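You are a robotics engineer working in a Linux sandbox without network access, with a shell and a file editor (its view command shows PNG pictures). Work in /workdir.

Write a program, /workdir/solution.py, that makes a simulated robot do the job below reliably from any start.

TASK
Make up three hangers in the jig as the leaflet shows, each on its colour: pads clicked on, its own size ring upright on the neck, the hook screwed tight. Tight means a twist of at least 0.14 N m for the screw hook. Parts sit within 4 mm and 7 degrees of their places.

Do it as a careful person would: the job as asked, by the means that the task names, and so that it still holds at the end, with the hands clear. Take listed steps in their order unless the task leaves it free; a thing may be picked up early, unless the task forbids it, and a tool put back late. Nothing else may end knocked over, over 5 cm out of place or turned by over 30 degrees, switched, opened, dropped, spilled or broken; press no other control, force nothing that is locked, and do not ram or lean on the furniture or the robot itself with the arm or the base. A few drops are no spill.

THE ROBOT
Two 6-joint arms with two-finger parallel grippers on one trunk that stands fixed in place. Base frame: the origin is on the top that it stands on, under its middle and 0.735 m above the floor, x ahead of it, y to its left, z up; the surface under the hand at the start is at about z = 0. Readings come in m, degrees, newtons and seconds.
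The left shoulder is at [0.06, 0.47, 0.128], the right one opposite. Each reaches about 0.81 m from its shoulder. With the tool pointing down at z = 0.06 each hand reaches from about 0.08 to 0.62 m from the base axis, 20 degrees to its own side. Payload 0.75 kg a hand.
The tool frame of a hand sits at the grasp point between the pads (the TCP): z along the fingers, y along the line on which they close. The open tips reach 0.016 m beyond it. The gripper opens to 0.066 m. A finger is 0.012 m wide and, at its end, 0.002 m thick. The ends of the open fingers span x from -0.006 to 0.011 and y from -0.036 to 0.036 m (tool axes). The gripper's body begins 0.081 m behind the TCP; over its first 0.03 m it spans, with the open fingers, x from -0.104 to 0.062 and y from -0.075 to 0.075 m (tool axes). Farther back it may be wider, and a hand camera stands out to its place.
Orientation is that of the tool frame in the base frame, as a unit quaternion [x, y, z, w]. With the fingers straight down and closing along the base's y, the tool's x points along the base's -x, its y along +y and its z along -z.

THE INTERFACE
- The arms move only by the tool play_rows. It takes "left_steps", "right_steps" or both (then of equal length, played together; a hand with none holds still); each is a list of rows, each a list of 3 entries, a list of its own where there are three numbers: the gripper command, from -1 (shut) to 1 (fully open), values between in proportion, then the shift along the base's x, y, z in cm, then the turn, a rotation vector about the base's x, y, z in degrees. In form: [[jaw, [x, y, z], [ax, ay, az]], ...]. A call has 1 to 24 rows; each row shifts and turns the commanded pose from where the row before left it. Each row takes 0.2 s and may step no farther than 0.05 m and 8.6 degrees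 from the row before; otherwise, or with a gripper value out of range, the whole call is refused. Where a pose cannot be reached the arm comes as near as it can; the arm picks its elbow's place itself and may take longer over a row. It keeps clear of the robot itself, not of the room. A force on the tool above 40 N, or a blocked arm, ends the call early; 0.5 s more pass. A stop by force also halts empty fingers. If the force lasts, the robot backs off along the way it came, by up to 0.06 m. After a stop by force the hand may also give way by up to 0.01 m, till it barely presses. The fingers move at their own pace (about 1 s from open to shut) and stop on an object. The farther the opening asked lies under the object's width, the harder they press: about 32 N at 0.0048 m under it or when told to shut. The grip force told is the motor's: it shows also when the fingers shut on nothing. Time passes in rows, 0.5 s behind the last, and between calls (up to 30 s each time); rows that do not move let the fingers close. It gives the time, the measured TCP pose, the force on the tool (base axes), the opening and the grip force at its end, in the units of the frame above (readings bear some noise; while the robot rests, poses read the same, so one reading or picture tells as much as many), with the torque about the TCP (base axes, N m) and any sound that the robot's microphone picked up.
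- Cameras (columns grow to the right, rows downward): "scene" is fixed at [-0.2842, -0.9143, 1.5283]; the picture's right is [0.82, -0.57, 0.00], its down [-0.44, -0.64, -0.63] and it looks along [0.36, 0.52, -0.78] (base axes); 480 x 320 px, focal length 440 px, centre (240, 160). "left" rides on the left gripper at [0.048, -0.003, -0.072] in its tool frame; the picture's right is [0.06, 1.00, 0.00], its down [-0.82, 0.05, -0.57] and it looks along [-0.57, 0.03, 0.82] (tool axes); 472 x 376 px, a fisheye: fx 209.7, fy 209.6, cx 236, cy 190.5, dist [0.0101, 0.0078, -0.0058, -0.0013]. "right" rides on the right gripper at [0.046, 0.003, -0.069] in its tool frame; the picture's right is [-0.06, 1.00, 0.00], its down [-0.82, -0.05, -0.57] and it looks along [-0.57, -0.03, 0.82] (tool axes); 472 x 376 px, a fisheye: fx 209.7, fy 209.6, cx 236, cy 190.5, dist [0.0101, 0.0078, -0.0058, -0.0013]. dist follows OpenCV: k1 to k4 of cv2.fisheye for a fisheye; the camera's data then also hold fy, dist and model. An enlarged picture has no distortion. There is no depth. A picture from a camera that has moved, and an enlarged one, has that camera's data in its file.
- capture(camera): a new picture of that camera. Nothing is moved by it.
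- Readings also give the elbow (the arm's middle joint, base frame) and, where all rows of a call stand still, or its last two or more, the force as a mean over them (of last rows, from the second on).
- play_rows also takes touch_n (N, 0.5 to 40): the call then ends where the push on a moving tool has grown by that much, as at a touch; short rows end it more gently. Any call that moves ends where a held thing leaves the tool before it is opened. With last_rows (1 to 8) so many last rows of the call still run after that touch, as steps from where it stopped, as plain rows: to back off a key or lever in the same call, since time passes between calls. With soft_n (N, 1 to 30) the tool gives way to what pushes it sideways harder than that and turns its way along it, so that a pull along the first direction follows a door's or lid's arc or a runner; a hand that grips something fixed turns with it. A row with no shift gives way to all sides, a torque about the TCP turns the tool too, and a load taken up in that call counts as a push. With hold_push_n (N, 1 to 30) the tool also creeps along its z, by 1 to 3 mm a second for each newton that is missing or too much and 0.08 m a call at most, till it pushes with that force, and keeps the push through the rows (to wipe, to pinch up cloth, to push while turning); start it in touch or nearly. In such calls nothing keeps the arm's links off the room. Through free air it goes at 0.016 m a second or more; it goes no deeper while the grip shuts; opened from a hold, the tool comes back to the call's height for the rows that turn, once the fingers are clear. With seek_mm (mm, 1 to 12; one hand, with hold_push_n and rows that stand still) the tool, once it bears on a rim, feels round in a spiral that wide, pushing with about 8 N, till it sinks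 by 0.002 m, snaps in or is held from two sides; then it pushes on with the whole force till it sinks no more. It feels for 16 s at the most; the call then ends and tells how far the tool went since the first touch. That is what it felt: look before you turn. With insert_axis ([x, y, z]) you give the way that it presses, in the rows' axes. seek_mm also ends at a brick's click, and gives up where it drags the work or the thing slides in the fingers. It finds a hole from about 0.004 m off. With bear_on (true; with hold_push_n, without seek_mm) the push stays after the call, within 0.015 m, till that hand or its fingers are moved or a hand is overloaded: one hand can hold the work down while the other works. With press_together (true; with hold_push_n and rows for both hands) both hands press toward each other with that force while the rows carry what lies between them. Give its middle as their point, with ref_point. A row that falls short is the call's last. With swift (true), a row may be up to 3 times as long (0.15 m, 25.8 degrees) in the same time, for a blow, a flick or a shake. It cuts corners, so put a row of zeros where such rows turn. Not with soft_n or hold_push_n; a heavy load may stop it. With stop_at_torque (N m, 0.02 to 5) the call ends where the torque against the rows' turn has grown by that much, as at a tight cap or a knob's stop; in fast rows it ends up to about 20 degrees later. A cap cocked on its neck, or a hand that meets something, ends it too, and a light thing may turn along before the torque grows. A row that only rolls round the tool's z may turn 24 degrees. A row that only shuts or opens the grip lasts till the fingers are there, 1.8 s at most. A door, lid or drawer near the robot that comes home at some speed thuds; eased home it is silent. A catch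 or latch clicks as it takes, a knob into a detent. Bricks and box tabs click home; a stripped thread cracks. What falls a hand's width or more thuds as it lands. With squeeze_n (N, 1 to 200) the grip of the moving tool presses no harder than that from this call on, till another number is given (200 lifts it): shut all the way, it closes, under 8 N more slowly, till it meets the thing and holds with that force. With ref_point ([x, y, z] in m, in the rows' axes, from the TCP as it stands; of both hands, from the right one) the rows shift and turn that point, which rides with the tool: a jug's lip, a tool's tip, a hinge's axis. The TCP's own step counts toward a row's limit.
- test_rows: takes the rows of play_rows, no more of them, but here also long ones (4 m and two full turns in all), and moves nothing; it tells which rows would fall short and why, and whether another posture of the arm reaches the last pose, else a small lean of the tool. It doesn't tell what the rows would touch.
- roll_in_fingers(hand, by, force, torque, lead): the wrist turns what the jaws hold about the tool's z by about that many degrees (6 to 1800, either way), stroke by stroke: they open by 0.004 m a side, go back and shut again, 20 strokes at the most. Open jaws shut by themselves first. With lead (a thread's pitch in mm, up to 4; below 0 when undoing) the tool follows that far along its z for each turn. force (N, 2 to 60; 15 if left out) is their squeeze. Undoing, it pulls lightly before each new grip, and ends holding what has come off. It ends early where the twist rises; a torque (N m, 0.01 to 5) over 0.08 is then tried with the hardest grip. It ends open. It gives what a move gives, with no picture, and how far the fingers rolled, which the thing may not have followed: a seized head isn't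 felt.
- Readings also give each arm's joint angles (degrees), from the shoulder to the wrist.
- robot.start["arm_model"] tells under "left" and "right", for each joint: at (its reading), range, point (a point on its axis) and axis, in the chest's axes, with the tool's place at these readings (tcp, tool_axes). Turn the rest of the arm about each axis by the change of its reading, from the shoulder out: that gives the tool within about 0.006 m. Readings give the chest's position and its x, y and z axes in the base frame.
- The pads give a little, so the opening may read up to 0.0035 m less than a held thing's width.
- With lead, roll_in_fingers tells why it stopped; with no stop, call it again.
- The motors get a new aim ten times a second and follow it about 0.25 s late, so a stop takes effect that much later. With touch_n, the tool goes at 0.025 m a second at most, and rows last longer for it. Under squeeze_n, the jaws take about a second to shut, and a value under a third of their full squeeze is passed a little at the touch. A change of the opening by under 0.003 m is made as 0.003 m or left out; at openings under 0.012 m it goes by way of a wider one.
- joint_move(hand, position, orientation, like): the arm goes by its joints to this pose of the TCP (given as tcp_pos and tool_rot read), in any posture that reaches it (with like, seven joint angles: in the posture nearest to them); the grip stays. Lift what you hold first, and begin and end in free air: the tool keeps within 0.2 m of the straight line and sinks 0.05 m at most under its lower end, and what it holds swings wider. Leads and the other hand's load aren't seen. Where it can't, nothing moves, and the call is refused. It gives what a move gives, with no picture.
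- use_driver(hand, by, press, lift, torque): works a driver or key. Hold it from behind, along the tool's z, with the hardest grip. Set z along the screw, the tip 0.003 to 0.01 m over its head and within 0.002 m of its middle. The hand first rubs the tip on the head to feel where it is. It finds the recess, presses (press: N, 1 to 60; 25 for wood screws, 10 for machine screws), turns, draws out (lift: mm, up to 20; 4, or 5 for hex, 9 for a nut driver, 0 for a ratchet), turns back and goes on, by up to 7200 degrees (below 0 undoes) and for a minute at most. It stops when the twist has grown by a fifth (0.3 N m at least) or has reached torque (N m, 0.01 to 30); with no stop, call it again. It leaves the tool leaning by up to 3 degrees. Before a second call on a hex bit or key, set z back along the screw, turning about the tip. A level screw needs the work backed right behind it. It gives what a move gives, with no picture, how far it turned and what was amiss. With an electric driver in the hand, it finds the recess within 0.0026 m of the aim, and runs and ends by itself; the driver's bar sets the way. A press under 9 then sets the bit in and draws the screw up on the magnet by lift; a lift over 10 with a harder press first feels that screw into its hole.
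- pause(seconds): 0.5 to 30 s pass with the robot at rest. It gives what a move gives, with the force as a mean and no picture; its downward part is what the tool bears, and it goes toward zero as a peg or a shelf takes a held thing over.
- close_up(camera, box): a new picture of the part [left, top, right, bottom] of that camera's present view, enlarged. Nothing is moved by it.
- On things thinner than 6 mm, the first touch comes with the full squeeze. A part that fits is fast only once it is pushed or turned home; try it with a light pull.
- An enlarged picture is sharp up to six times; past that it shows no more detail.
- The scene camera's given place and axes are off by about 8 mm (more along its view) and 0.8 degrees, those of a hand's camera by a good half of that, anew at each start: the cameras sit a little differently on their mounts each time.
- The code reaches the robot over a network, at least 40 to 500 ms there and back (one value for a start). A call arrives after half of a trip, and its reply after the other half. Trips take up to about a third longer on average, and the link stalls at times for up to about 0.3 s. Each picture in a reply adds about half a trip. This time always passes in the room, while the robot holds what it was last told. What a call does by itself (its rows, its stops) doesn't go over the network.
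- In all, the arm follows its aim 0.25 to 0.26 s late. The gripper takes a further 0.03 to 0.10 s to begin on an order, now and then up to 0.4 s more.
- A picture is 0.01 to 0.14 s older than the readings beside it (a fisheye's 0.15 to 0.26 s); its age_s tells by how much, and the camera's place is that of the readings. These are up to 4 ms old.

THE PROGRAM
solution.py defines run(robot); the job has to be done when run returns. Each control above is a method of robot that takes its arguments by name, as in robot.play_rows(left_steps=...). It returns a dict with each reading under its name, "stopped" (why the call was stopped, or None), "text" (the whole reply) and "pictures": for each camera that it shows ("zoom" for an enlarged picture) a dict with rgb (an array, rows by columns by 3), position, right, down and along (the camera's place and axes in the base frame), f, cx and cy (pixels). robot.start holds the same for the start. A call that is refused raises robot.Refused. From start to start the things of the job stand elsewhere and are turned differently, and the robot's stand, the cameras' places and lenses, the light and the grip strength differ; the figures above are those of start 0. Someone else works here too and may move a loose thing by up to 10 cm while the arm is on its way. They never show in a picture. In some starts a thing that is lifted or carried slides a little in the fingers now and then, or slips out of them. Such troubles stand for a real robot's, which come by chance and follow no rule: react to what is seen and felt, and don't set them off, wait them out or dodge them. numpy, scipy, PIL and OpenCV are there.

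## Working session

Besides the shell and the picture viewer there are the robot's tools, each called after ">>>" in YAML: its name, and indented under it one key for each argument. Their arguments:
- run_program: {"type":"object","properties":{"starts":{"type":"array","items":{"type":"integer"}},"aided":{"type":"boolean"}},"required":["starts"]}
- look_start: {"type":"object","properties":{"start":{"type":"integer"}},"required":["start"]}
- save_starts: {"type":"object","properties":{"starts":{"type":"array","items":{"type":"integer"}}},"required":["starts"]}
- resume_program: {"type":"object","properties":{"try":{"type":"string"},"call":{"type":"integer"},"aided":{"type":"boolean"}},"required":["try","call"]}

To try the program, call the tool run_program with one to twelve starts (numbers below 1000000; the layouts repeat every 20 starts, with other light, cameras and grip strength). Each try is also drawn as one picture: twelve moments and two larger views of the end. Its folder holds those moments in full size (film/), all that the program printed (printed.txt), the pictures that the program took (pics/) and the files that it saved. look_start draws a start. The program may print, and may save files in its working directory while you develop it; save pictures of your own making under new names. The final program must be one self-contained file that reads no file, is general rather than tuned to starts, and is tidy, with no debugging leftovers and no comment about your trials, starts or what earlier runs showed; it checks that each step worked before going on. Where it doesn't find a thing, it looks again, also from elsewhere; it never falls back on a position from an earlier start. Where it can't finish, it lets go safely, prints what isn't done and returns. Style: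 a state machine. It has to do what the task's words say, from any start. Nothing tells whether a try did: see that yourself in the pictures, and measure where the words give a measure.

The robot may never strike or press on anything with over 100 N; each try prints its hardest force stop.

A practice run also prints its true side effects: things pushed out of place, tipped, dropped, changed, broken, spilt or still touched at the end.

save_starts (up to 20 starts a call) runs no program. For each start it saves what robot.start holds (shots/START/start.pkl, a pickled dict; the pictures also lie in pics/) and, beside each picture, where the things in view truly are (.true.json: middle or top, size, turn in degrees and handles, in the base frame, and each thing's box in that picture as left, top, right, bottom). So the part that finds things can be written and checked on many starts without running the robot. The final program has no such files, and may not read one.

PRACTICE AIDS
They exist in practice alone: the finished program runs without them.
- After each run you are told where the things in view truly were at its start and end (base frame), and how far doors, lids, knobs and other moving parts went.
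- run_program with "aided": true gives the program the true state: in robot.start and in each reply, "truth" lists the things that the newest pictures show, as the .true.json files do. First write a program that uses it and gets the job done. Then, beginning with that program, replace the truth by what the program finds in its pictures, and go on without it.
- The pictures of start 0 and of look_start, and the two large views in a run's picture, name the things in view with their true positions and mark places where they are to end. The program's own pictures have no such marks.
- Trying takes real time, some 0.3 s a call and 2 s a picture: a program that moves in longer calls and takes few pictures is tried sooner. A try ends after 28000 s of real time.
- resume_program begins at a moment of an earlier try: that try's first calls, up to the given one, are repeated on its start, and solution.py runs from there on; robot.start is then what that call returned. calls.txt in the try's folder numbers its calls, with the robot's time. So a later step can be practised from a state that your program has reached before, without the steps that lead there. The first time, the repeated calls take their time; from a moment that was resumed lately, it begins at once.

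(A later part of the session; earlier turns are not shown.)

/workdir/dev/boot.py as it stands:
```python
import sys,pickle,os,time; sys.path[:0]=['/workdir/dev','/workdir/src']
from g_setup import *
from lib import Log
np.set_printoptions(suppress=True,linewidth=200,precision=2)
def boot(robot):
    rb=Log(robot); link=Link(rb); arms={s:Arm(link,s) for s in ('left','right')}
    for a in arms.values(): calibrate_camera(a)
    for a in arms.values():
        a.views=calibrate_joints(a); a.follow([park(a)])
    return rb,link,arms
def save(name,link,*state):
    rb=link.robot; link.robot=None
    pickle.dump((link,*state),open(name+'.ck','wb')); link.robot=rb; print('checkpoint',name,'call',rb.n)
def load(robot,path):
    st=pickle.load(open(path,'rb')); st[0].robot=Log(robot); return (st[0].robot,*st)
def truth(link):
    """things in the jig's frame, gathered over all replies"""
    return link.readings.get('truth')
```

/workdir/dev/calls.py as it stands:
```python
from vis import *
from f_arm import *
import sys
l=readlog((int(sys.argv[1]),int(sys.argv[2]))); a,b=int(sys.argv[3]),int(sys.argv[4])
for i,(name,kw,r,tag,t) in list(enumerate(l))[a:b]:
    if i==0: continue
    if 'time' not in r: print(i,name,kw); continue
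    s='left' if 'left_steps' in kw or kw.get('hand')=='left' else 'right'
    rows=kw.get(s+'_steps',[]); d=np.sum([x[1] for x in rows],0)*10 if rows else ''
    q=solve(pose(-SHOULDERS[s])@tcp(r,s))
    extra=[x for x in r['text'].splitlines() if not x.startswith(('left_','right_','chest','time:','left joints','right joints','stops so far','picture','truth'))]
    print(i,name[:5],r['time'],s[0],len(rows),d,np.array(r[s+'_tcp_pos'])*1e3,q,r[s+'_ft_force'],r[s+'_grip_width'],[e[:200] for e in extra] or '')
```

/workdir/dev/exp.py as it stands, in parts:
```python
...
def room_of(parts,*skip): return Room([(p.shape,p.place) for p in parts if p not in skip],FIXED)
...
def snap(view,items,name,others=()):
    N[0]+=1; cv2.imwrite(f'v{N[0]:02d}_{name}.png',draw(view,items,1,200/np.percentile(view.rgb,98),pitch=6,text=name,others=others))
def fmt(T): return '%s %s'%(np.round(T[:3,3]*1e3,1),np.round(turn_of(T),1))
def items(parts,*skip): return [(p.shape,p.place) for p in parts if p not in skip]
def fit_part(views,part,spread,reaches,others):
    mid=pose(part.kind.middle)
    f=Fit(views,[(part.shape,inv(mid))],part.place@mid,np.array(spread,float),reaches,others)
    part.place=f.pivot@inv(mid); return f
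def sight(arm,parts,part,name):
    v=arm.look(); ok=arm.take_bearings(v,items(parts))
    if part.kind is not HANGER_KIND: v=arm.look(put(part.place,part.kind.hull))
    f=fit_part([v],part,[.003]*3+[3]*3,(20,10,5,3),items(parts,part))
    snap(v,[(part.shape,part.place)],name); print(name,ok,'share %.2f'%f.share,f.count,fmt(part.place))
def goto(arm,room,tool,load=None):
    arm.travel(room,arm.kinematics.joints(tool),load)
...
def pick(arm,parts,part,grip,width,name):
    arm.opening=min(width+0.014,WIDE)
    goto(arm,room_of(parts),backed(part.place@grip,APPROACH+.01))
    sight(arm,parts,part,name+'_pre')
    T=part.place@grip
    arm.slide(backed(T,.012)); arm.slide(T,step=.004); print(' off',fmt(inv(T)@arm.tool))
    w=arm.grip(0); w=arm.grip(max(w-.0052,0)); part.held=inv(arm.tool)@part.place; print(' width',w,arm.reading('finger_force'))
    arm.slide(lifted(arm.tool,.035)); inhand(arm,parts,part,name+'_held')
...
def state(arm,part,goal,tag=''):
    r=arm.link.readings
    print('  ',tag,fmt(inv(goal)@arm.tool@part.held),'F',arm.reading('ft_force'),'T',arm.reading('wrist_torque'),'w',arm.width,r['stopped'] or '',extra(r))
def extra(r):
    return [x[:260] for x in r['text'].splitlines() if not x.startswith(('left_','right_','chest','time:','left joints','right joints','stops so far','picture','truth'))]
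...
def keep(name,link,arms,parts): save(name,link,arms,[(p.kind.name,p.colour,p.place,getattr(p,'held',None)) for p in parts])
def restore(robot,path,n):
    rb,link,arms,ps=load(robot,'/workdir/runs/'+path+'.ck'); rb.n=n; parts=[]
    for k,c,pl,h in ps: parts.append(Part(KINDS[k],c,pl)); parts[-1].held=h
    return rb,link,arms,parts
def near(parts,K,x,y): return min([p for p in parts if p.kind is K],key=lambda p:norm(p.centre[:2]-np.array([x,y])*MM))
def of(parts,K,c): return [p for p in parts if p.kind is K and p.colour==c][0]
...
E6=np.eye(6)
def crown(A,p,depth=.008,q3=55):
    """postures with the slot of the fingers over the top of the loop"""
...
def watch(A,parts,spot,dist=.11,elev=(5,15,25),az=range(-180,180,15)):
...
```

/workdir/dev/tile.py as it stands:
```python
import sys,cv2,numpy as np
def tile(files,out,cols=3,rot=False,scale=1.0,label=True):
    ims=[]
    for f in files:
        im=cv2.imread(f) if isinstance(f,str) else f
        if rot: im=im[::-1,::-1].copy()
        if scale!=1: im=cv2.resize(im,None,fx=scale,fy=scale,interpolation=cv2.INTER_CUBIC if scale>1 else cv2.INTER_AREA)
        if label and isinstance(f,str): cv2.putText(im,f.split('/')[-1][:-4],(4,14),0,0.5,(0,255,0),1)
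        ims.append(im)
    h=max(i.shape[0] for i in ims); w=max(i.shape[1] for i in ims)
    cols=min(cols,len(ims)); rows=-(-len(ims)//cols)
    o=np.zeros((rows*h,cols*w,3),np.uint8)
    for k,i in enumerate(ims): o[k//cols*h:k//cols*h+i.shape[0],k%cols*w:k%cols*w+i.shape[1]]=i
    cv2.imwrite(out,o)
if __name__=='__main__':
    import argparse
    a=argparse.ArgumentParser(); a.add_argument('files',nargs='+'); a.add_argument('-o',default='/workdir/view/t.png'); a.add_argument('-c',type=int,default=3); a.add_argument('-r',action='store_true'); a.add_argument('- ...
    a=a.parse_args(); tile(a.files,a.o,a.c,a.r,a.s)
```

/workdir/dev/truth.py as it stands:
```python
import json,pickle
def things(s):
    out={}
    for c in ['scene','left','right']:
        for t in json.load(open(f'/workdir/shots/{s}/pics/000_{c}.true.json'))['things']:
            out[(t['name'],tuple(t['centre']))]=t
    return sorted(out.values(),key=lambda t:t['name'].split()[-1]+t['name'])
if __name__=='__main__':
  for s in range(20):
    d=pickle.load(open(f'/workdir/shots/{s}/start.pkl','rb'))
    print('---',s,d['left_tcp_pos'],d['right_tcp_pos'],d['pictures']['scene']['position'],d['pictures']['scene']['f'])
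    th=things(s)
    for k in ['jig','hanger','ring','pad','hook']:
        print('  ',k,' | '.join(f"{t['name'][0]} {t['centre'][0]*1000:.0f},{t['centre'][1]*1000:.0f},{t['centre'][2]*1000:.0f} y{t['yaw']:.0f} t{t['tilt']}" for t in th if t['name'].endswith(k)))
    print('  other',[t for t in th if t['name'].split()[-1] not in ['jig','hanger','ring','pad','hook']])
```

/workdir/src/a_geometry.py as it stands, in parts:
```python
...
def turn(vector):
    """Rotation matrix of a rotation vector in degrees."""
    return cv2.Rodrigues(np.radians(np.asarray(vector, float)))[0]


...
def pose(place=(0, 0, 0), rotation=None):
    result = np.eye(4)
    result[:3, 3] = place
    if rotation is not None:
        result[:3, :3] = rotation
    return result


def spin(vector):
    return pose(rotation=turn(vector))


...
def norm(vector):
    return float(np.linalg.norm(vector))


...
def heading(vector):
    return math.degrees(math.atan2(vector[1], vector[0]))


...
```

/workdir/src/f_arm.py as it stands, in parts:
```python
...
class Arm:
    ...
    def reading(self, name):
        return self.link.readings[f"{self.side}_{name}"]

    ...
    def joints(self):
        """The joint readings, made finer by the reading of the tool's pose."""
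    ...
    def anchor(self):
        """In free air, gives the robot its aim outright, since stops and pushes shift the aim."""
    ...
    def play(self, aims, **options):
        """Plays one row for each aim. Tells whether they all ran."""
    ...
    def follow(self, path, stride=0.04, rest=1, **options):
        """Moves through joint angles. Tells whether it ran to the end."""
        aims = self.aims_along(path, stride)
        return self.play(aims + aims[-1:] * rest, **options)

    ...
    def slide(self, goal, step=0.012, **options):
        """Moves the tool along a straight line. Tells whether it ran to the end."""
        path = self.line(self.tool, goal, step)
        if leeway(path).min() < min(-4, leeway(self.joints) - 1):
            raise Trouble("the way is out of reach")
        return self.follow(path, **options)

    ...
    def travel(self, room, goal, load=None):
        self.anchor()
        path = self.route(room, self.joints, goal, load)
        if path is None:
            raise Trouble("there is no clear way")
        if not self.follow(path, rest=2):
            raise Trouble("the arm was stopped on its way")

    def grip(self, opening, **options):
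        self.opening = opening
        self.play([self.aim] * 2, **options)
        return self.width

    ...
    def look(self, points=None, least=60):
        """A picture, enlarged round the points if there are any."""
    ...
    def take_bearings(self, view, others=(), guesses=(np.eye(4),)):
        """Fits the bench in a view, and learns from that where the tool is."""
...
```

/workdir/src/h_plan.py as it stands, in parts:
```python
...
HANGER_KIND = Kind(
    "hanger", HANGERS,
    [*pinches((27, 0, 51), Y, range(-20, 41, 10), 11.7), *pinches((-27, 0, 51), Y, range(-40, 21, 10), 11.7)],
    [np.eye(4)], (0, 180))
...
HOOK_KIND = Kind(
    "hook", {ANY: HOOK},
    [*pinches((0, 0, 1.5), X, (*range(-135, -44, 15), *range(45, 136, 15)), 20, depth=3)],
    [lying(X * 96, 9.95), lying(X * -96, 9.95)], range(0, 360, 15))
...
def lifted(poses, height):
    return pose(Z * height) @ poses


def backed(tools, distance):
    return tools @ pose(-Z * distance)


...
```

```bash
cd /workdir; cat > solution.py <<'EOF'
import sys; sys.path.insert(0,'/workdir/dev')
from exp import *
def run(robot):
    rb,link,arms,parts=restore(robot,'013_start15/stands',199); L,R=arms['left'],arms['right']
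    p=near(parts,HOOK_KIND,-80,0); h=of(parts,HANGER_KIND,YELLOW)
    R.anchor(); R.slide(lifted(backed(R.tool,.03),.03))
    spot=p.place[:3,3].copy(); b=watch(R,parts,spot,.21,az=range(30,150,10)); R.opening=WIDE; R.travel(room_of(parts),b[1])
    def see(name):
        v=R.look(spot+np.array([[0,0,.012],[0,0,-.02]]),50); snap(v,[],name)
        v=R.look(put(p.place,p.kind.hull)); f=fit_part([v],p,[.001,.001,.002,1,1,15],(20,10,5,3),items(parts,p))
        snap(v,[(p.shape,p.place)],name+'w'); print(name,'share %.2f'%f.share,fmt(p.place),'yaw %.1f'%heading(p.place[:3,0]))
    A=L
    T,j,lean=crown(A,p,.010,60); print(j,lean)
    A.opening=.06
    goto(A,room_of(parts),lifted(T,.03))
    v=A.look(); print(A.take_bearings(v,items(parts)))
    pt=Z*.006; top=put(T,pt)
    A.slide(T,step=.005); A.play([A.neutral])
    for stroke in range(11):
        e=(put(A.tool,pt)-top)
        if norm(e[:2])>.0015 or abs(e[2])>.003: A.slide(lifted(T,.015)); A.slide(T,step=.005); A.play([A.neutral])
        print('stroke',stroke,e*1e3,(put(A.tool,pt)-top)*1e3)
        A.grip(0.004); A.play([A.aim+E6[5]*22.5*n for n in range(1,9)]) if 0 else A.play([A.aim+E6[5]*20*n for n in range(1,10)])
        print('   ',A.joints[5].round(1),(A.aim-A.joints).round(2),A.reading('ft_force'),A.reading('wrist_torque'),A.width,A.reading('finger_force'),extra(link.readings))
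        A.grip(.06); p.place=p.place@spin(Z*-180); p.place[2,3]-=.0005; top[2]-=.0005; T=lifted(T,-.0005)
        if stroke in (4,9,10): see('after%d'%stroke)
        A.play([A.aim-E6[5]*20*n for n in range(1,10)])
    p.held=T; keep('turned',link,arms,parts)
EOF
```

```text
(no output)
```

>>> resume_program:
  try: "013_start15"
  call: 199

```text
start 15: the program ran to its end; ended at 392 s after 80 calls; force stops 0; side effects: none; picture: runs/024_start15/film.png
truly, at the start (base frame, m): yellow hanger middle [0.37, 0.267, 0.055], turned 0.0 degrees; yellow size ring middle [0.544, -0.257, 0.014], turned -134.0 degrees; red hanger middle [0.37, 0.329, 0.055], turned 0.0 degrees; red size ring middle [0.511, -0.064, 0.019], turned -35.0 degrees; blue hanger middle [0.316, 0.175, 0.055], turned -6.0 degrees; blue size ring middle [0.355, -0.457, 0.008], turned -109.0 degrees; screw hook middle [0.254, -0.324, 0.018], turned -75.0 degrees; shoulder pad middle [0.255, -0.22, 0.022], turned -90.0 degrees; shoulder pad middle [0.211, -0.104, 0.022], turned 104.0 degrees; screw hook middle [0.485, -0.293, 0.056], turned -55.0 degrees; shoulder pad middle [0.195, -0.282, 0.017], turned -123.0 degrees; shoulder pad middle [0.45, -0.374, 0.022], turned 89.0 degrees; screw hook middle [0.322, -0.21, 0.018], turned 146.0 degrees; shoulder pad middle [0.25, -0.417, 0.022], turned 76.0 degrees; shoulder pad middle [0.365, -0.366, 0.022], turned -15.0 degrees; hanger jig middle [0.37, -0.01, 0.027], turned -90.0 degrees
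truly, at the end (base frame, m): yellow hanger middle [0.29, -0.011, 0.075], turned -90.0 degrees; yellow size ring middle [0.544, -0.257, 0.014], turned -134.0 degrees; red hanger middle [0.37, -0.01, 0.075], turned 90.0 degrees; red size ring middle [0.417, 0.127, 0.043], turned 4.0 degrees; blue hanger middle [0.451, -0.009, 0.075], turned 90.0 degrees; blue size ring middle [0.355, -0.457, 0.008], turned -109.0 degrees; screw hook middle [0.254, -0.324, 0.018], turned -75.0 degrees; shoulder pad middle [0.255, -0.22, 0.022], turned -90.0 degrees; shoulder pad middle [0.211, -0.104, 0.022], turned 104.0 degrees; screw hook middle [0.29, -0.011, 0.151], turned -162.0 degrees; shoulder pad middle [0.195, -0.282, 0.017], turned -123.0 degrees; shoulder pad middle [0.45, -0.374, 0.022], turned 89.0 degrees; screw hook middle [0.322, -0.21, 0.018], turned 146.0 degrees; shoulder pad middle [0.25, -0.417, 0.022], turned 76.0 degrees; shoulder pad middle [0.365, -0.366, 0.022], turned -15.0 degrees; hanger jig middle [0.37, -0.01, 0.027], turned -90.0 degrees
[-63.82  25.06  60.64  -2.31  79.66 -79.64] 14
True
stroke 0 [-0.64 -0.96  0.37] [-0.64 -0.96  0.37]
    99.7 [-0.05 -1.08 -0.23  0.09 -0.42  0.48] [0.2, -0.2, -0.6] [0.1, 0.07, 0.01] 0.0044 3.0 []
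stroke 1 [-0.28 -0.81  3.98] [ 0.09 -0.38  0.72]
    99.8 [-0.05 -1.11  0.03 -0.1  -0.54  0.51] [-0.7, 2.7, -0.6] [-0.07, -0.02, 0.03] 0.0046 3.0 []
stroke 2 [ 0.96 -0.69  3.48] [ 0.37 -0.29 -1.57]
    99.8 [-0.02 -1.07  0.09  0.   -0.66  0.6 ] [-3.5, 6.6, -3.6] [-0.12, -0.06, 0.03] 0.0048 3.0 []
stroke 3 [ 0.37 -0.88  2.43] [ 0.37 -0.88  2.43]
    99.9 [-0.06 -1.09  0.15  0.02 -0.58  0.49] [0.9, -0.9, 0.0] [0.18, 0.1, 0.04] 0.0044 3.7 []
stroke 4 [ 1.29 -0.95  2.99] [-0.16 -1.19 -0.23]
    99.6 [-0.01 -1.1  -0.23 -0.   -0.38  0.78] [-0.4, 0.4, -0.6] [0.14, 0.14, 0.02] 0.0046 2.9 []
after4 share 0.75 [-79.6  -0.8 122.5] [   0.2   -1.  -161.6] yaw -161.6
stroke 5 [ 0.1  -1.5   2.78] [-0.07 -0.67  0.9 ]
    99.6 [-0.   -1.07  0.06  0.03 -0.53  0.68] [-3.2, 5.5, -3.5] [-0.15, 0.0, 0.0] 0.0046 2.7 []
stroke 6 [-0.22 -0.78  3.86] [-0.06 -0.42 -2.35]
    99.8 [ 0.01 -1.15 -0.01 -0.07 -0.56  0.48] [-2.7, 6.0, -0.2] [-0.22, 0.0, 0.05] 0.0044 2.8 []
stroke 7 [ 0.65 -1.32  1.29] [ 0.65 -1.32  1.29]
    99.5 [ 0.09 -1.16  0.13 -0.13 -0.6   0.78] [-1.4, 3.8, 0.3] [-0.09, -0.03, 0.03] 0.0044 2.5 []
stroke 8 [-0.79 -1.45 -1.1 ] [ 0.32  0.18 -0.03]
    99.3 [ 0.02 -1.09 -0.21  0.02 -0.49  0.69] [-2.7, 4.2, 0.4] [-0.17, -0.01, 0.01] 0.0048 3.4 []
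stroke 9 [ 0.41 -0.55  3.75] [-0.54 -1.39 -4.18]
    99.8 [ 0.01 -1.13 -0.03  0.01 -0.6   0.78] [-1.0, 0.2, -0.6] [0.08, 0.08, 0.01] 0.0042 2.6 []
after9 share 0.74 [-79.6  -1.4 120.2] [-0.9 -0.3 21.7] yaw 21.7
stroke 10 [-0.17 -2.28 -0.03] [-0.02 -1.82  1.85]
    99.3 [ 0.07 -1.13  0.02 -0.2  -0.72  0.8 ] [-0.8, 0.7, -0.2] [0.07, 0.08, 0.0] 0.0048 2.7 []
after10 share 0.74 [-79.4  -1.6 119.6] [   0.1   -1.  -160.3] yaw -160.4
checkpoint turned call 279
```

```bash
cd /workdir; python3 dev/tile.py $(ls runs/024_start15/v* | grep -v w.png) $(ls runs/024_start15/v*w.png) -c 6 -s 0.45
```

```text
(no output)
```

View /workdir/view/t.png

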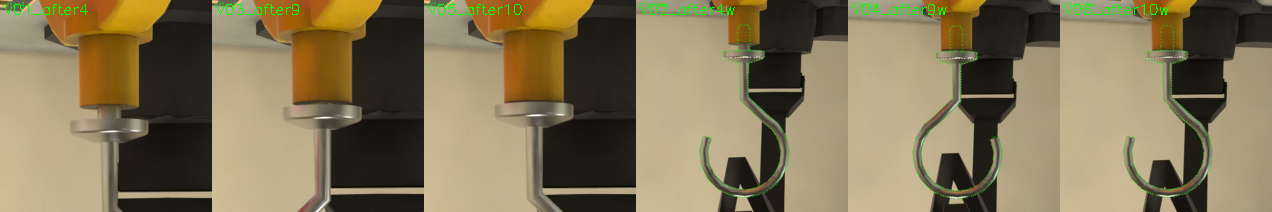

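```bash
cd /workdir; cat > solution.py <<'EOF'
import sys; sys.path.insert(0,'/workdir/dev')
from exp import *
def run(robot):
    rb,link,arms,parts=restore(robot,'024_start15/turned',279); L,R=arms['left'],arms['right']
    p=near(parts,HOOK_KIND,-80,0); h=of(parts,HANGER_KIND,YELLOW); A=L; T=p.held
    def see(name):
        v=R.look(put(p.place,p.kind.hull)); f=fit_part([v],p,[.001,.001,.002,1,1,15],(20,10,5,3),items(parts,p))
        snap(v,[(p.shape,p.place)],name+'w'); print(name,'share %.2f'%f.share,fmt(p.place),'yaw %.1f'%heading(p.place[:3,0]))
    A.slide(lifted(T,.015)); A.slide(T,step=.005); A.play([A.neutral])
    A.grip(0.004); q0=A.joints[5]
    A.play([A.aim+E6[5]*20*n for n in range(1,8)]); p.place=p.place@spin(Z*-140)
    for k in range(10):
        A.play([A.aim+E6[5]*5*n for n in (1,2,2,2)]); p.place=p.place@spin(Z*-10)
        print('   ',(A.joints[5]-q0).round(1),(A.aim-A.joints)[5].round(2),A.reading('ft_force'),A.reading('wrist_torque'),A.width,A.reading('finger_force'),extra(link.readings))
        if k%3==0: see('k%d'%k)
    keep('tight',link,arms,parts)
EOF
```

```text
(no output)
```

>>> resume_program:
  try: "024_start15"
  call: 279

```text
start 15: the program ran to its end; ended at 416 s after 19 calls; force stops 0; side effects: hanger red hook is still touched; picture: runs/025_start15/film.png
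truly, at the start (base frame, m): yellow hanger middle [0.37, 0.267, 0.055], turned 0.0 degrees; yellow size ring middle [0.544, -0.257, 0.014], turned -134.0 degrees; red hanger middle [0.37, 0.329, 0.055], turned 0.0 degrees; red size ring middle [0.511, -0.064, 0.019], turned -35.0 degrees; blue hanger middle [0.316, 0.175, 0.055], turned -6.0 degrees; blue size ring middle [0.355, -0.457, 0.008], turned -109.0 degrees; screw hook middle [0.254, -0.324, 0.018], turned -75.0 degrees; shoulder pad middle [0.255, -0.22, 0.022], turned -90.0 degrees; shoulder pad middle [0.211, -0.104, 0.022], turned 104.0 degrees; screw hook middle [0.485, -0.293, 0.056], turned -55.0 degrees; shoulder pad middle [0.195, -0.282, 0.017], turned -123.0 degrees; shoulder pad middle [0.45, -0.374, 0.022], turned 89.0 degrees; screw hook middle [0.322, -0.21, 0.018], turned 146.0 degrees; shoulder pad middle [0.25, -0.417, 0.022], turned 76.0 degrees; shoulder pad middle [0.365, -0.366, 0.022], turned -15.0 degrees; hanger jig middle [0.37, -0.01, 0.027], turned -90.0 degrees
truly, at the end (base frame, m): yellow hanger middle [0.291, -0.01, 0.079], turned -90.0 degrees; yellow size ring middle [0.544, -0.257, 0.014], turned -135.0 degrees; red hanger middle [0.37, -0.011, 0.075], turned 90.0 degrees; red size ring middle [0.417, 0.127, 0.043], turned 4.0 degrees; blue hanger middle [0.451, -0.01, 0.075], turned 90.0 degrees; blue size ring middle [0.355, -0.457, 0.008], turned -109.0 degrees; screw hook middle [0.254, -0.324, 0.018], turned -75.0 degrees; shoulder pad middle [0.255, -0.22, 0.022], turned -90.0 degrees; shoulder pad middle [0.211, -0.104, 0.022], turned 104.0 degrees; screw hook middle [0.294, -0.012, 0.154], turned 19.0 degrees; shoulder pad middle [0.195, -0.282, 0.017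], turned -123.0 degrees; shoulder pad middle [0.45, -0.374, 0.022], turned 89.0 degrees; screw hook middle [0.322, -0.21, 0.018], turned 146.0 degrees; shoulder pad middle [0.25, -0.417, 0.022], turned 76.0 degrees; shoulder pad middle [0.365, -0.366, 0.022], turned -15.0 degrees; hanger jig middle [0.37, -0.01, 0.027], turned -90.0 degrees
    150.0 0.29 [1.5, -3.2, 1.3] [0.11, 0.08, 0.0] 0.0044 2.9 []
k0 share 0.73 [-80.7  -1.8 123.2] [ 0.9 -1.4 47.6] yaw 47.6
    159.5 0.76 [0.1, -1.7, 0.2] [0.13, 0.15, 0.1] 0.0055 5.0 []
    169.7 0.0 [0.7, -0.9, -0.7] [0.04, -0.05, 0.02] 0.0048 3.2 ['stopped in row 4 (left hand): the held thing left the tool; the commanded pose is now the measured one']
    178.7 1.02 [0.1, -1.7, 1.4] [0.04, 0.1, 0.1] 0.0055 7.7 []
k3 share 0.75 [-80.5  -0.4 122.5] [ 1.7 -0.9 25.1] yaw 25.1
    187.7 2.03 [-2.4, 4.6, -3.7] [-0.2, 0.04, 0.24] 0.007 14.2 []
    197.6 2.09 [-2.8, 2.5, -2.8] [-0.11, 0.07, 0.3] 0.0079 17.2 []
    205.6 4.11 [1.2, -4.0, 4.0] [0.13, 0.28, 0.55] 0.0099 26.6 []
k6 share 0.76 [-80.1  -0.6 122.9] [ 2.5 -0.2 17. ] yaw 17.0
    214.5 5.23 [-1.0, 1.1, -1.9] [-0.18, 0.14, 0.76] 0.0125 27.0 []
    222.9 6.8 [-1.3, -0.9, -0.4] [-0.18, 0.34, 1.01] 0.0161 27.1 []
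    233.5 6.21 [1.4, -5.0, 4.4] [0.0, 0.28, 0.9] 0.0207 26.9 []
k9 share 0.65 [-77.4  -0.9 123.4] [ 3.1  1.5 13.2] yaw 13.2
checkpoint tight call 298
```

```bash
cd /workdir; python3 dev/calls.py 25 15 1 9; python3 dev/calls.py 24 15 6 26; python3 dev/tile.py runs/025_start15/v* -c 4 -s 0.6
```

```text
1 play_ 393.4 l 2 [1.09 0.77 9.45] [286.  -10.5 215.7] [-63.98  25.12  58.35  -2.23  81.54 -79.83] [-3.7, 7.1, -4.1] 0.0601 
2 play_ 395.0 l 5 [-0.48  2.19 -8.09] [286.2 -11.2 198.7] [-64.01  25.24  61.36  -2.22  78.78 -79.97] [3.5, -8.0, 2.1] 0.0601 
3 play_ 395.8 l 1 [-1.16 -2.7  -1.72] [286.2 -11.1 198.8] [-64.    25.22  61.37  -2.22  78.79 -79.96] [-2.1, 2.6, -3.0] 0.0601 
4 play_ 398.1 l 2 [0. 0. 0.] [286.4 -10.9 199.4] [-64.07  25.14  61.38  -1.97  78.78 -80.16] [-1.2, 3.5, 0.6] 0.0044 
5 play_ 400.1 l 7 [0. 0. 0.] [286.  -10.7 200.3] [-63.97  25.17  61.16  -2.3   79.09  59.48] [-2.0, 3.4, 0.1] 0.0044 
6 play_ 401.5 l 4 [0. 0. 0.] [286.2 -11.3 202.4] [-64.    25.13  60.87  -2.24  79.15  69.78] [1.5, -3.2, 1.3] 0.0044 
7 close_up {'camera': 'right', 'box': [185, 97, 285, 197]}
8 play_ 403.1 l 4 [0. 0. 0.] [286.2 -10.9 202.2] [-63.98  25.1   60.94  -2.24  79.19  79.46] [0.1, -1.7, 0.2] 0.0055 
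6 play_ 270.4 l 1 [-0.43 -2.35 -4.62] [286.4 -10.6 204.3] [-63.9   24.95  60.81  -2.36  79.3  -79.77] [1.2, -1.9, -0.5] 0.0594 
7 play_ 272.5 l 2 [0. 0. 0.] [286.4 -10.6 204.6] [-63.9   24.95  60.75  -2.36  79.36 -79.77] [1.7, -1.9, 0.0] 0.0044 
8 play_ 274.9 l 9 [0. 0. 0.] [286.2 -10.  205.9] [-63.86  25.05  60.29  -2.44  79.98  99.66] [0.2, -0.2, -0.6] 0.0044 
9 play_ 276.5 l 2 [0. 0. 0.] [286.6 -10.4 206.1] [-63.84  24.98  60.42  -2.45  79.68 100.04] [2.2, -3.7, 1.7] 0.0598 
10 play_ 278.9 l 9 [0. 0. 0.] [286.7 -10.5 207.5] [-63.89  24.9   60.3   -2.3   79.71 -79.66] [-2.2, 4.6, -2.5] 0.0598 
11 play_ 279.9 l 2 [ 1.37 -0.27  9.08] [287.3 -10.4 220.8] [-63.86  25.5   56.73  -2.21  82.89 -79.87] [-4.2, 7.7, -4.0] 0.0598 
12 play_ 281.5 l 5 [-1.2   2.48 -5.  ] [287.2 -10.3 203.5] [-63.85  24.92  61.01  -2.27  79.09 -79.71] [4.9, -9.6, 2.5] 0.0598 
13 play_ 282.3 l 1 [ 0.75 -1.98 -4.91] [287.1 -10.1 204.2] [-63.85  24.88  60.94  -2.27  79.2  -79.71] [-2.5, 4.0, -3.2] 0.0598 
14 play_ 284.4 l 2 [0. 0. 0.] [287.2 -10.2 204.6] [-63.87  24.8   61.02  -2.19  79.06 -79.74] [-0.8, 2.0, 0.4] 0.0044 
15 play_ 286.8 l 9 [0. 0. 0.] [287.9  -9.8 206.2] [-63.78  24.93  60.49  -2.2   79.6   99.75] [-0.7, 2.7, -0.6] 0.0046 
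16 play_ 288.4 l 2 [0. 0. 0.] [288.2 -10.5 206.4] [-63.73  24.93  60.47  -2.35  79.39 100.27] [-1.3, 1.8, -1.3] 0.0603 
17 play_ 291.0 l 9 [0. 0. 0.] [288.  -10.3 206.5] [-63.79  24.95  60.42  -2.22  79.52 -79.56] [1.0, -2.0, 0.8] 0.0603 
18 play_ 292.0 l 2 [-0.33 -0.9   9.43] [287.1  -9.4 220.4] [-63.79  25.25  57.21  -2.3   82.68 -80.04] [-4.2, 6.9, -2.6] 0.0603 
19 play_ 293.6 l 5 [-1.29  2.22 -6.11] [287.3  -9.9 201.6] [-63.81  25.12  61.    -2.28  79.27 -79.68] [4.9, -9.6, 2.2] 0.0603 
20 play_ 294.5 l 1 [ 1.83 -1.18 -5.26] [287.4 -10.  201.4] [-63.81  25.14  60.99  -2.28  79.25 -79.67] [-0.4, 2.8, -1.9] 0.0603 
21 play_ 296.1 l 2 [0. 0. 0.] [287.5 -10.  201.7] [-63.83  25.04  61.12  -2.2   79.07 -79.69] [-0.3, 1.1, 0.2] 0.0044 
22 play_ 298.5 l 9 [0. 0. 0.] [287.4  -9.7 205. ] [-63.78  25.16  60.27  -2.32  79.97  99.75] [-3.5, 6.6, -3.6] 0.0048 
23 play_ 300.1 l 2 [0. 0. 0.] [287.2 -10.2 205.7] [-63.81  25.06  60.34  -2.35  79.77 100.31] [-2.2, 5.1, -2.2] 0.0603 
24 play_ 302.5 l 9 [0. 0. 0.] [287.4 -10.5 204.9] [-63.77  25.05  60.54  -2.44  79.48 -79.3 ] [-0.3, 1.2, -1.1] 0.0603 
25 play_ 304.3 l 2 [0. 0. 0.] [287.2 -10.6 205. ] [-63.81  25.05  60.52  -2.4   79.49 -79.57] [-0.2, 2.2, 0.5] 0.0044 
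```

View /workdir/view/t.png

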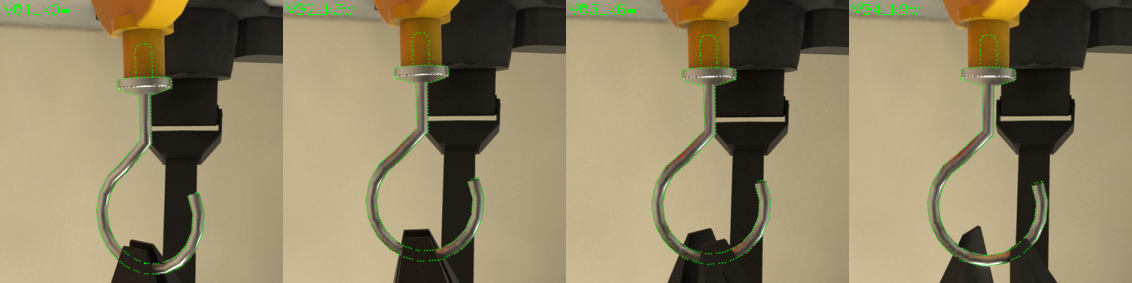

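View /workdir/view/m_right0.png

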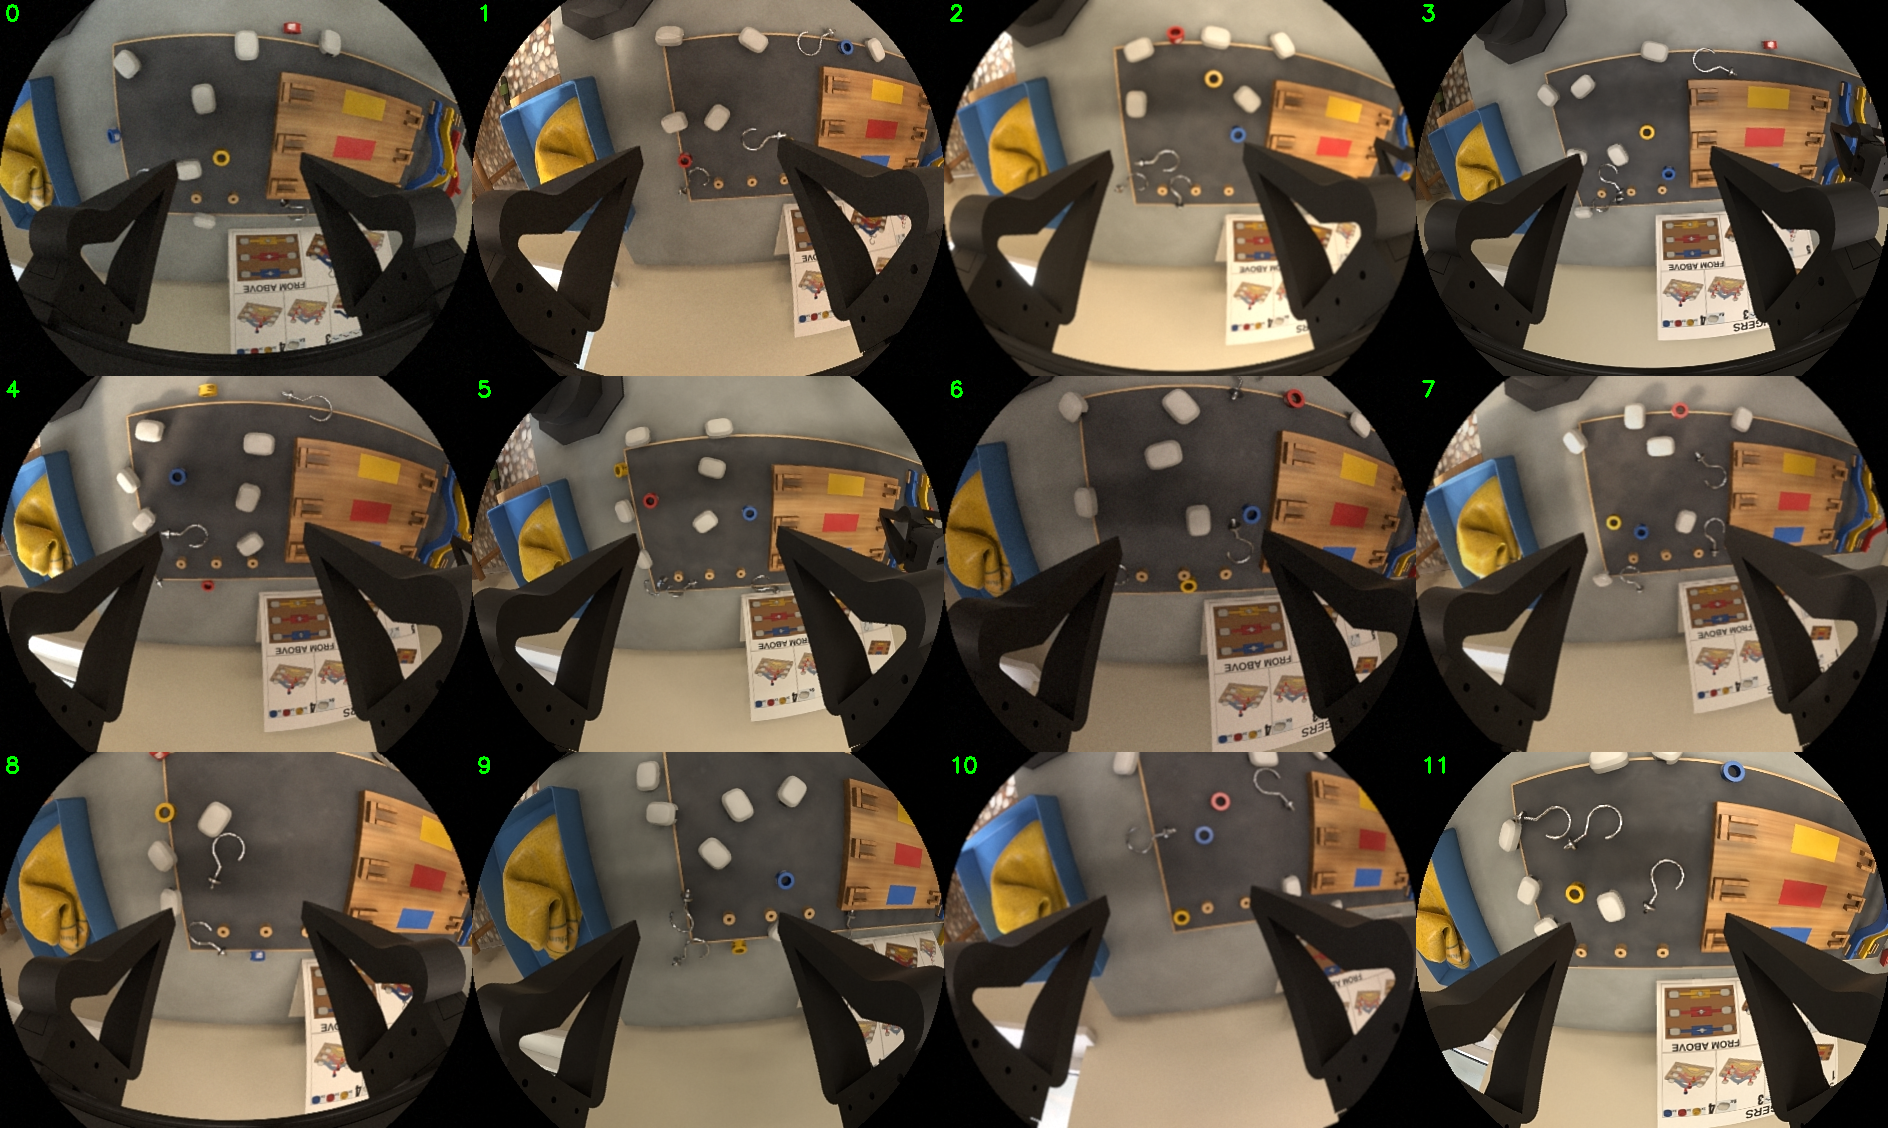

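```bash
cd /workdir; cat > solution.py <<'EOF'
import sys; sys.path.insert(0,'/workdir/dev')
from exp import *
def run(robot):
    rb,link,arms,parts=restore(robot,'013_start15/stands',199); L,R=arms['left'],arms['right']
    p=near(parts,HOOK_KIND,-80,0); h=of(parts,HANGER_KIND,YELLOW)
    R.anchor(); R.slide(lifted(backed(R.tool,.03),.03))
    spot=p.place[:3,3].copy(); b=watch(R,parts,spot,.21,az=range(30,150,10)); R.opening=WIDE; R.travel(room_of(parts),b[1])
    def see(name):
        v=R.look(put(p.place,p.kind.hull)); f=fit_part([v],p,[.001,.001,.002,1,1,15],(20,10,5,3),items(parts,p))
        snap(v,[(p.shape,p.place)],name+'w'); print(name,'share %.2f'%f.share,fmt(p.place),'yaw %.1f'%heading(p.place[:3,0]))
    A=L
    T,j,lean=crown(A,p,.010,84); print(j,lean)
    A.opening=.025; pt=Z*.006; top=put(T,pt)
    goto(A,room_of(parts),lifted(T,.03))
    v=A.look(); print(A.take_bearings(v,items(parts)))
    def stroke(T,by,**kw):
        A.follow([A.kinematics.joints(lifted(T,.025))]); A.slide(T,step=.006); e=put(A.tool,pt)-put(T,pt)
        A.grip(.005); n=math.ceil(abs(by)/20); A.play([A.aim+E6[5]*by*k/n for k in range(1,n+1)],**kw)
        print('stroke',e*1e3,(put(A.tool,pt)-put(T,pt))*1e3,A.joints[5].round(1),(A.aim-A.joints)[5].round(2),A.reading('wrist_torque'),A.width,A.reading('finger_force'),extra(link.readings))
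    def leave():
        A.grip(.025); A.slide(lifted(A.tool,.025)); A.anchor()
    stroke(T@spin(Z*180),-80); leave(); p.place=p.place@spin(Z*70); see('backed'); p.place=pose(spot,turn(Z*heading(p.place[:3,0])))
    for k in range(13):
        T,j,lean=crown(A,p,.010,84)
        stroke(T,188,stop_at_torque=.15); st=link.readings['stopped']; leave()
        p.place=p.place@spin(Z*-180); p.place[2,3]-=.0005
        if k in (0,5,10,11,12) or st: see('after%d'%k); p.place=pose([*spot[:2],p.place[2,3]],turn(Z*heading(p.place[:3,0])))
        if st and 'torque' in st: break
    keep('turned',link,arms,parts)
EOF
```

```text
(no output)
```

>>> resume_program:
  try: "013_start15"
  call: 199

```text
start 15: the program ran to its end; ended at 463 s after 96 calls; force stops 0; side effects: none; picture: runs/026_start15/film.png
truly, at the start (base frame, m): yellow hanger middle [0.37, 0.267, 0.055], turned 0.0 degrees; yellow size ring middle [0.544, -0.257, 0.014], turned -134.0 degrees; red hanger middle [0.37, 0.329, 0.055], turned 0.0 degrees; red size ring middle [0.511, -0.064, 0.019], turned -35.0 degrees; blue hanger middle [0.316, 0.175, 0.055], turned -6.0 degrees; blue size ring middle [0.355, -0.457, 0.008], turned -109.0 degrees; screw hook middle [0.254, -0.324, 0.018], turned -75.0 degrees; shoulder pad middle [0.255, -0.22, 0.022], turned -90.0 degrees; shoulder pad middle [0.211, -0.104, 0.022], turned 104.0 degrees; screw hook middle [0.485, -0.293, 0.056], turned -55.0 degrees; shoulder pad middle [0.195, -0.282, 0.017], turned -123.0 degrees; shoulder pad middle [0.45, -0.374, 0.022], turned 89.0 degrees; screw hook middle [0.322, -0.21, 0.018], turned 146.0 degrees; shoulder pad middle [0.25, -0.417, 0.022], turned 76.0 degrees; shoulder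 pad middle [0.365, -0.366, 0.022], turned -15.0 degrees; hanger jig middle [0.37, -0.01, 0.027], turned -90.0 degrees
truly, at the end (base frame, m): yellow hanger middle [0.293, -0.012, 0.075], turned -90.0 degrees; yellow size ring middle [0.544, -0.257, 0.014], turned -134.0 degrees; red hanger middle [0.37, -0.011, 0.075], turned 90.0 degrees; red size ring middle [0.417, 0.126, 0.043], turned 5.0 degrees; blue hanger middle [0.451, -0.01, 0.075], turned 90.0 degrees; blue size ring middle [0.355, -0.457, 0.008], turned -109.0 degrees; screw hook middle [0.254, -0.324, 0.018], turned -75.0 degrees; shoulder pad middle [0.255, -0.22, 0.022], turned -90.0 degrees; shoulder pad middle [0.211, -0.104, 0.022], turned 104.0 degrees; screw hook middle [0.299, -0.012, 0.156], turned 22.0 degrees; shoulder pad middle [0.195, -0.282, 0.017], turned -123.0 degrees; shoulder pad middle [0.45, -0.374, 0.022], turned 89.0 degrees; screw hook middle [0.322, -0.21, 0.018], turned 146.0 degrees; shoulder pad middle [0.25, -0.417, 0.022], turned 76.0 degrees; shoulder pad middle [0.365, -0.366, 0.022], turned -15.0 degrees; hanger jig middle [0.37, -0.011, 0.027], turned -90.0 degrees
[-63.82  12.5   84.41  -2.36  50.45 -80.47] 32
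True
stroke [-0.2  -0.47  3.25] [13.68  6.82  0.99] 20.8 -1.02 [0.09, -0.26, -0.04] 0.0106 15.6 []
backed share 0.33 [-80.8   0.  124.7] [ 0.5  0.5 79.8] yaw 79.8
stroke [ 2.71 -0.96 11.44] [-0.35 -0.89  0.05] 50.2 0.71 [-0.16, -0.02, 0.02] 0.0042 0.0 []
after0 share 0.31 [-82.8   0.2 124.8] [  0.1   0.7 -93.5] yaw -93.5
stroke [ 2.55 -0.26 10.49] [-0.44  0.73 -0.57] 43.5 0.4 [0.17, 0.02, -0.03] 0.0059 0.0 []
stroke [3.14 0.85 5.21] [ 1.01  1.47 -2.19] 43.2 0.69 [-0.09, 0.01, 0.04] 0.0044 0.0 []
stroke [3.49 1.91 9.48] [ 0.99  1.5  -2.02] 43.5 0.38 [-0.13, 0.05, 0.02] 0.0042 0.0 []
stroke [ 3.34  2.24 10.75] [-0.2   1.73 -1.59] 42.8 0.7 [0.07, 0.12, 0.0] 0.0055 0.0 []
stroke [ 4.89  1.58 11.74] [ 0.07  1.25 -1.78] 43.7 0.2 [0.03, 0.07, 0.04] 0.0059 0.0 []
after5 share 0.27 [-82.2  -1.2 124.7] [ 0.8  0.8 84.1] yaw 84.1
stroke [ 3.82 -0.27 11.21] [-0.39  1.47 -5.19] 46.5 -0.09 [-0.03, -0.02, -0.02] 0.0048 0.0 []
stroke [ 4.25 -0.13  5.16] [ 2.64  1.71 -1.65] 46.1 -0.1 [-0.14, -0.02, 0.03] 0.0044 0.0 []
stroke [2.21 1.02 5.43] [-0.31  1.4  -2.26] 45.5 0.75 [-0.08, 0.01, 0.04] 0.0055 0.1 []
stroke [3.3  0.39 5.99] [ 1.25  1.69 -1.86] 45.7 0.37 [0.15, 0.12, -0.01] 0.0057 0.1 []
stroke [ 4.62  0.02 12.85] [ 0.82  0.75 -0.99] 45.8 0.29 [-0.04, 0.07, -0.02] 0.0046 0.0 []
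after10 share 0.27 [-83.1  -0.6 124.6] [ -0.9   0.2 -93.5] yaw -93.5
stroke [2.43 0.81 9.94] [-0.03  1.97 -1.33] 43.5 0.27 [-0.08, -0.01, 0.03] 0.0044 0.1 []
after11 share 0.17 [-80.5  -0.2 121. ] [-0.4  0.3 89.3] yaw 89.3
stroke [4.06 2.   7.78] [ 0.33  2.81 -3.43] 40.6 -0.12 [0.01, -0.02, -0.01] 0.0057 0.0 []
after12 share 0.21 [-80.6  -0.3 121. ] [  -1.3    0.1 -100.6] yaw -100.5
checkpoint turned call 295
```

```bash
cd /workdir; python3 dev/tile.py runs/026_start15/v* -c 6 -s 0.55; python3 dev/calls.py 26 15 4 16
```

```text
4 capture {'camera': 'left'}
5 play_ 272.6 l 23 [  0.43   2.83 -13.13] [287.8  -7.6 223.8] [-63.86  12.32  80.8   -2.09  54.36  99.37] [1.8, -1.9, 2.3] 0.0235 
6 play_ 274.2 l 5 [  0.34   1.12 -18.41] [287.5  -7.4 207. ] [-63.82  12.4   84.    -2.38  50.83  99.86] [1.3, -1.0, 2.8] 0.0235 
7 play_ 275.9 l 2 [0. 0. 0.] [287.6  -7.1 204.6] [-63.89  12.32  84.62  -2.09  50.13  99.21] [1.0, -2.5, 2.4] 0.0053 
8 play_ 277.9 l 4 [0. 0. 0.] [301.   -0.1 204.7] [-62.31  12.3   84.59  -1.9   50.26  20.95] [1.6, 3.8, 4.2] 0.0106 
9 play_ 279.1 l 2 [0. 0. 0.] [297.6  -1.2 205.7] [-62.64  12.19  84.55  -2.05  50.46  20.  ] [-1.2, 7.1, 1.8] 0.0242 
10 play_ 280.5 l 4 [-1.31  1.55 40.11] [288.8  -5.8 230.5] [-63.55  11.95  80.09  -2.47  55.31  19.65] [1.4, -1.1, -2.9] 0.0246 
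11 close_up {'camera': 'right', 'box': [184, 101, 284, 201]}
12 play_ 285.3 l 20 [  0.25  -3.52 -19.52] [288.5  -8.6 229. ] [ -63.71   12.39   79.78   -2.5    55.1  -137.46] [0.2, -1.0, 2.2] 0.0246 
13 play_ 287.1 l 6 [  0.4   -0.   -24.66] [291.   -8.1 215.4] [ -63.45   11.9    83.6    -2.62   50.32 -137.44] [-0.1, 3.2, 11.4] 0.0242 
14 play_ 288.3 l 2 [0. 0. 0.] [291.   -7.7 211.1] [ -63.54   12.2    83.81   -2.24   50.36 -137.69] [-0.1, 1.0, 6.8] 0.0046 
15 play_ 291.0 l 10 [0. 0. 0.] [287.8  -8.1 203.8] [-63.75  12.71  84.11  -2.65  50.6   50.28] [-1.0, 2.8, -0.5] 0.0042 
```

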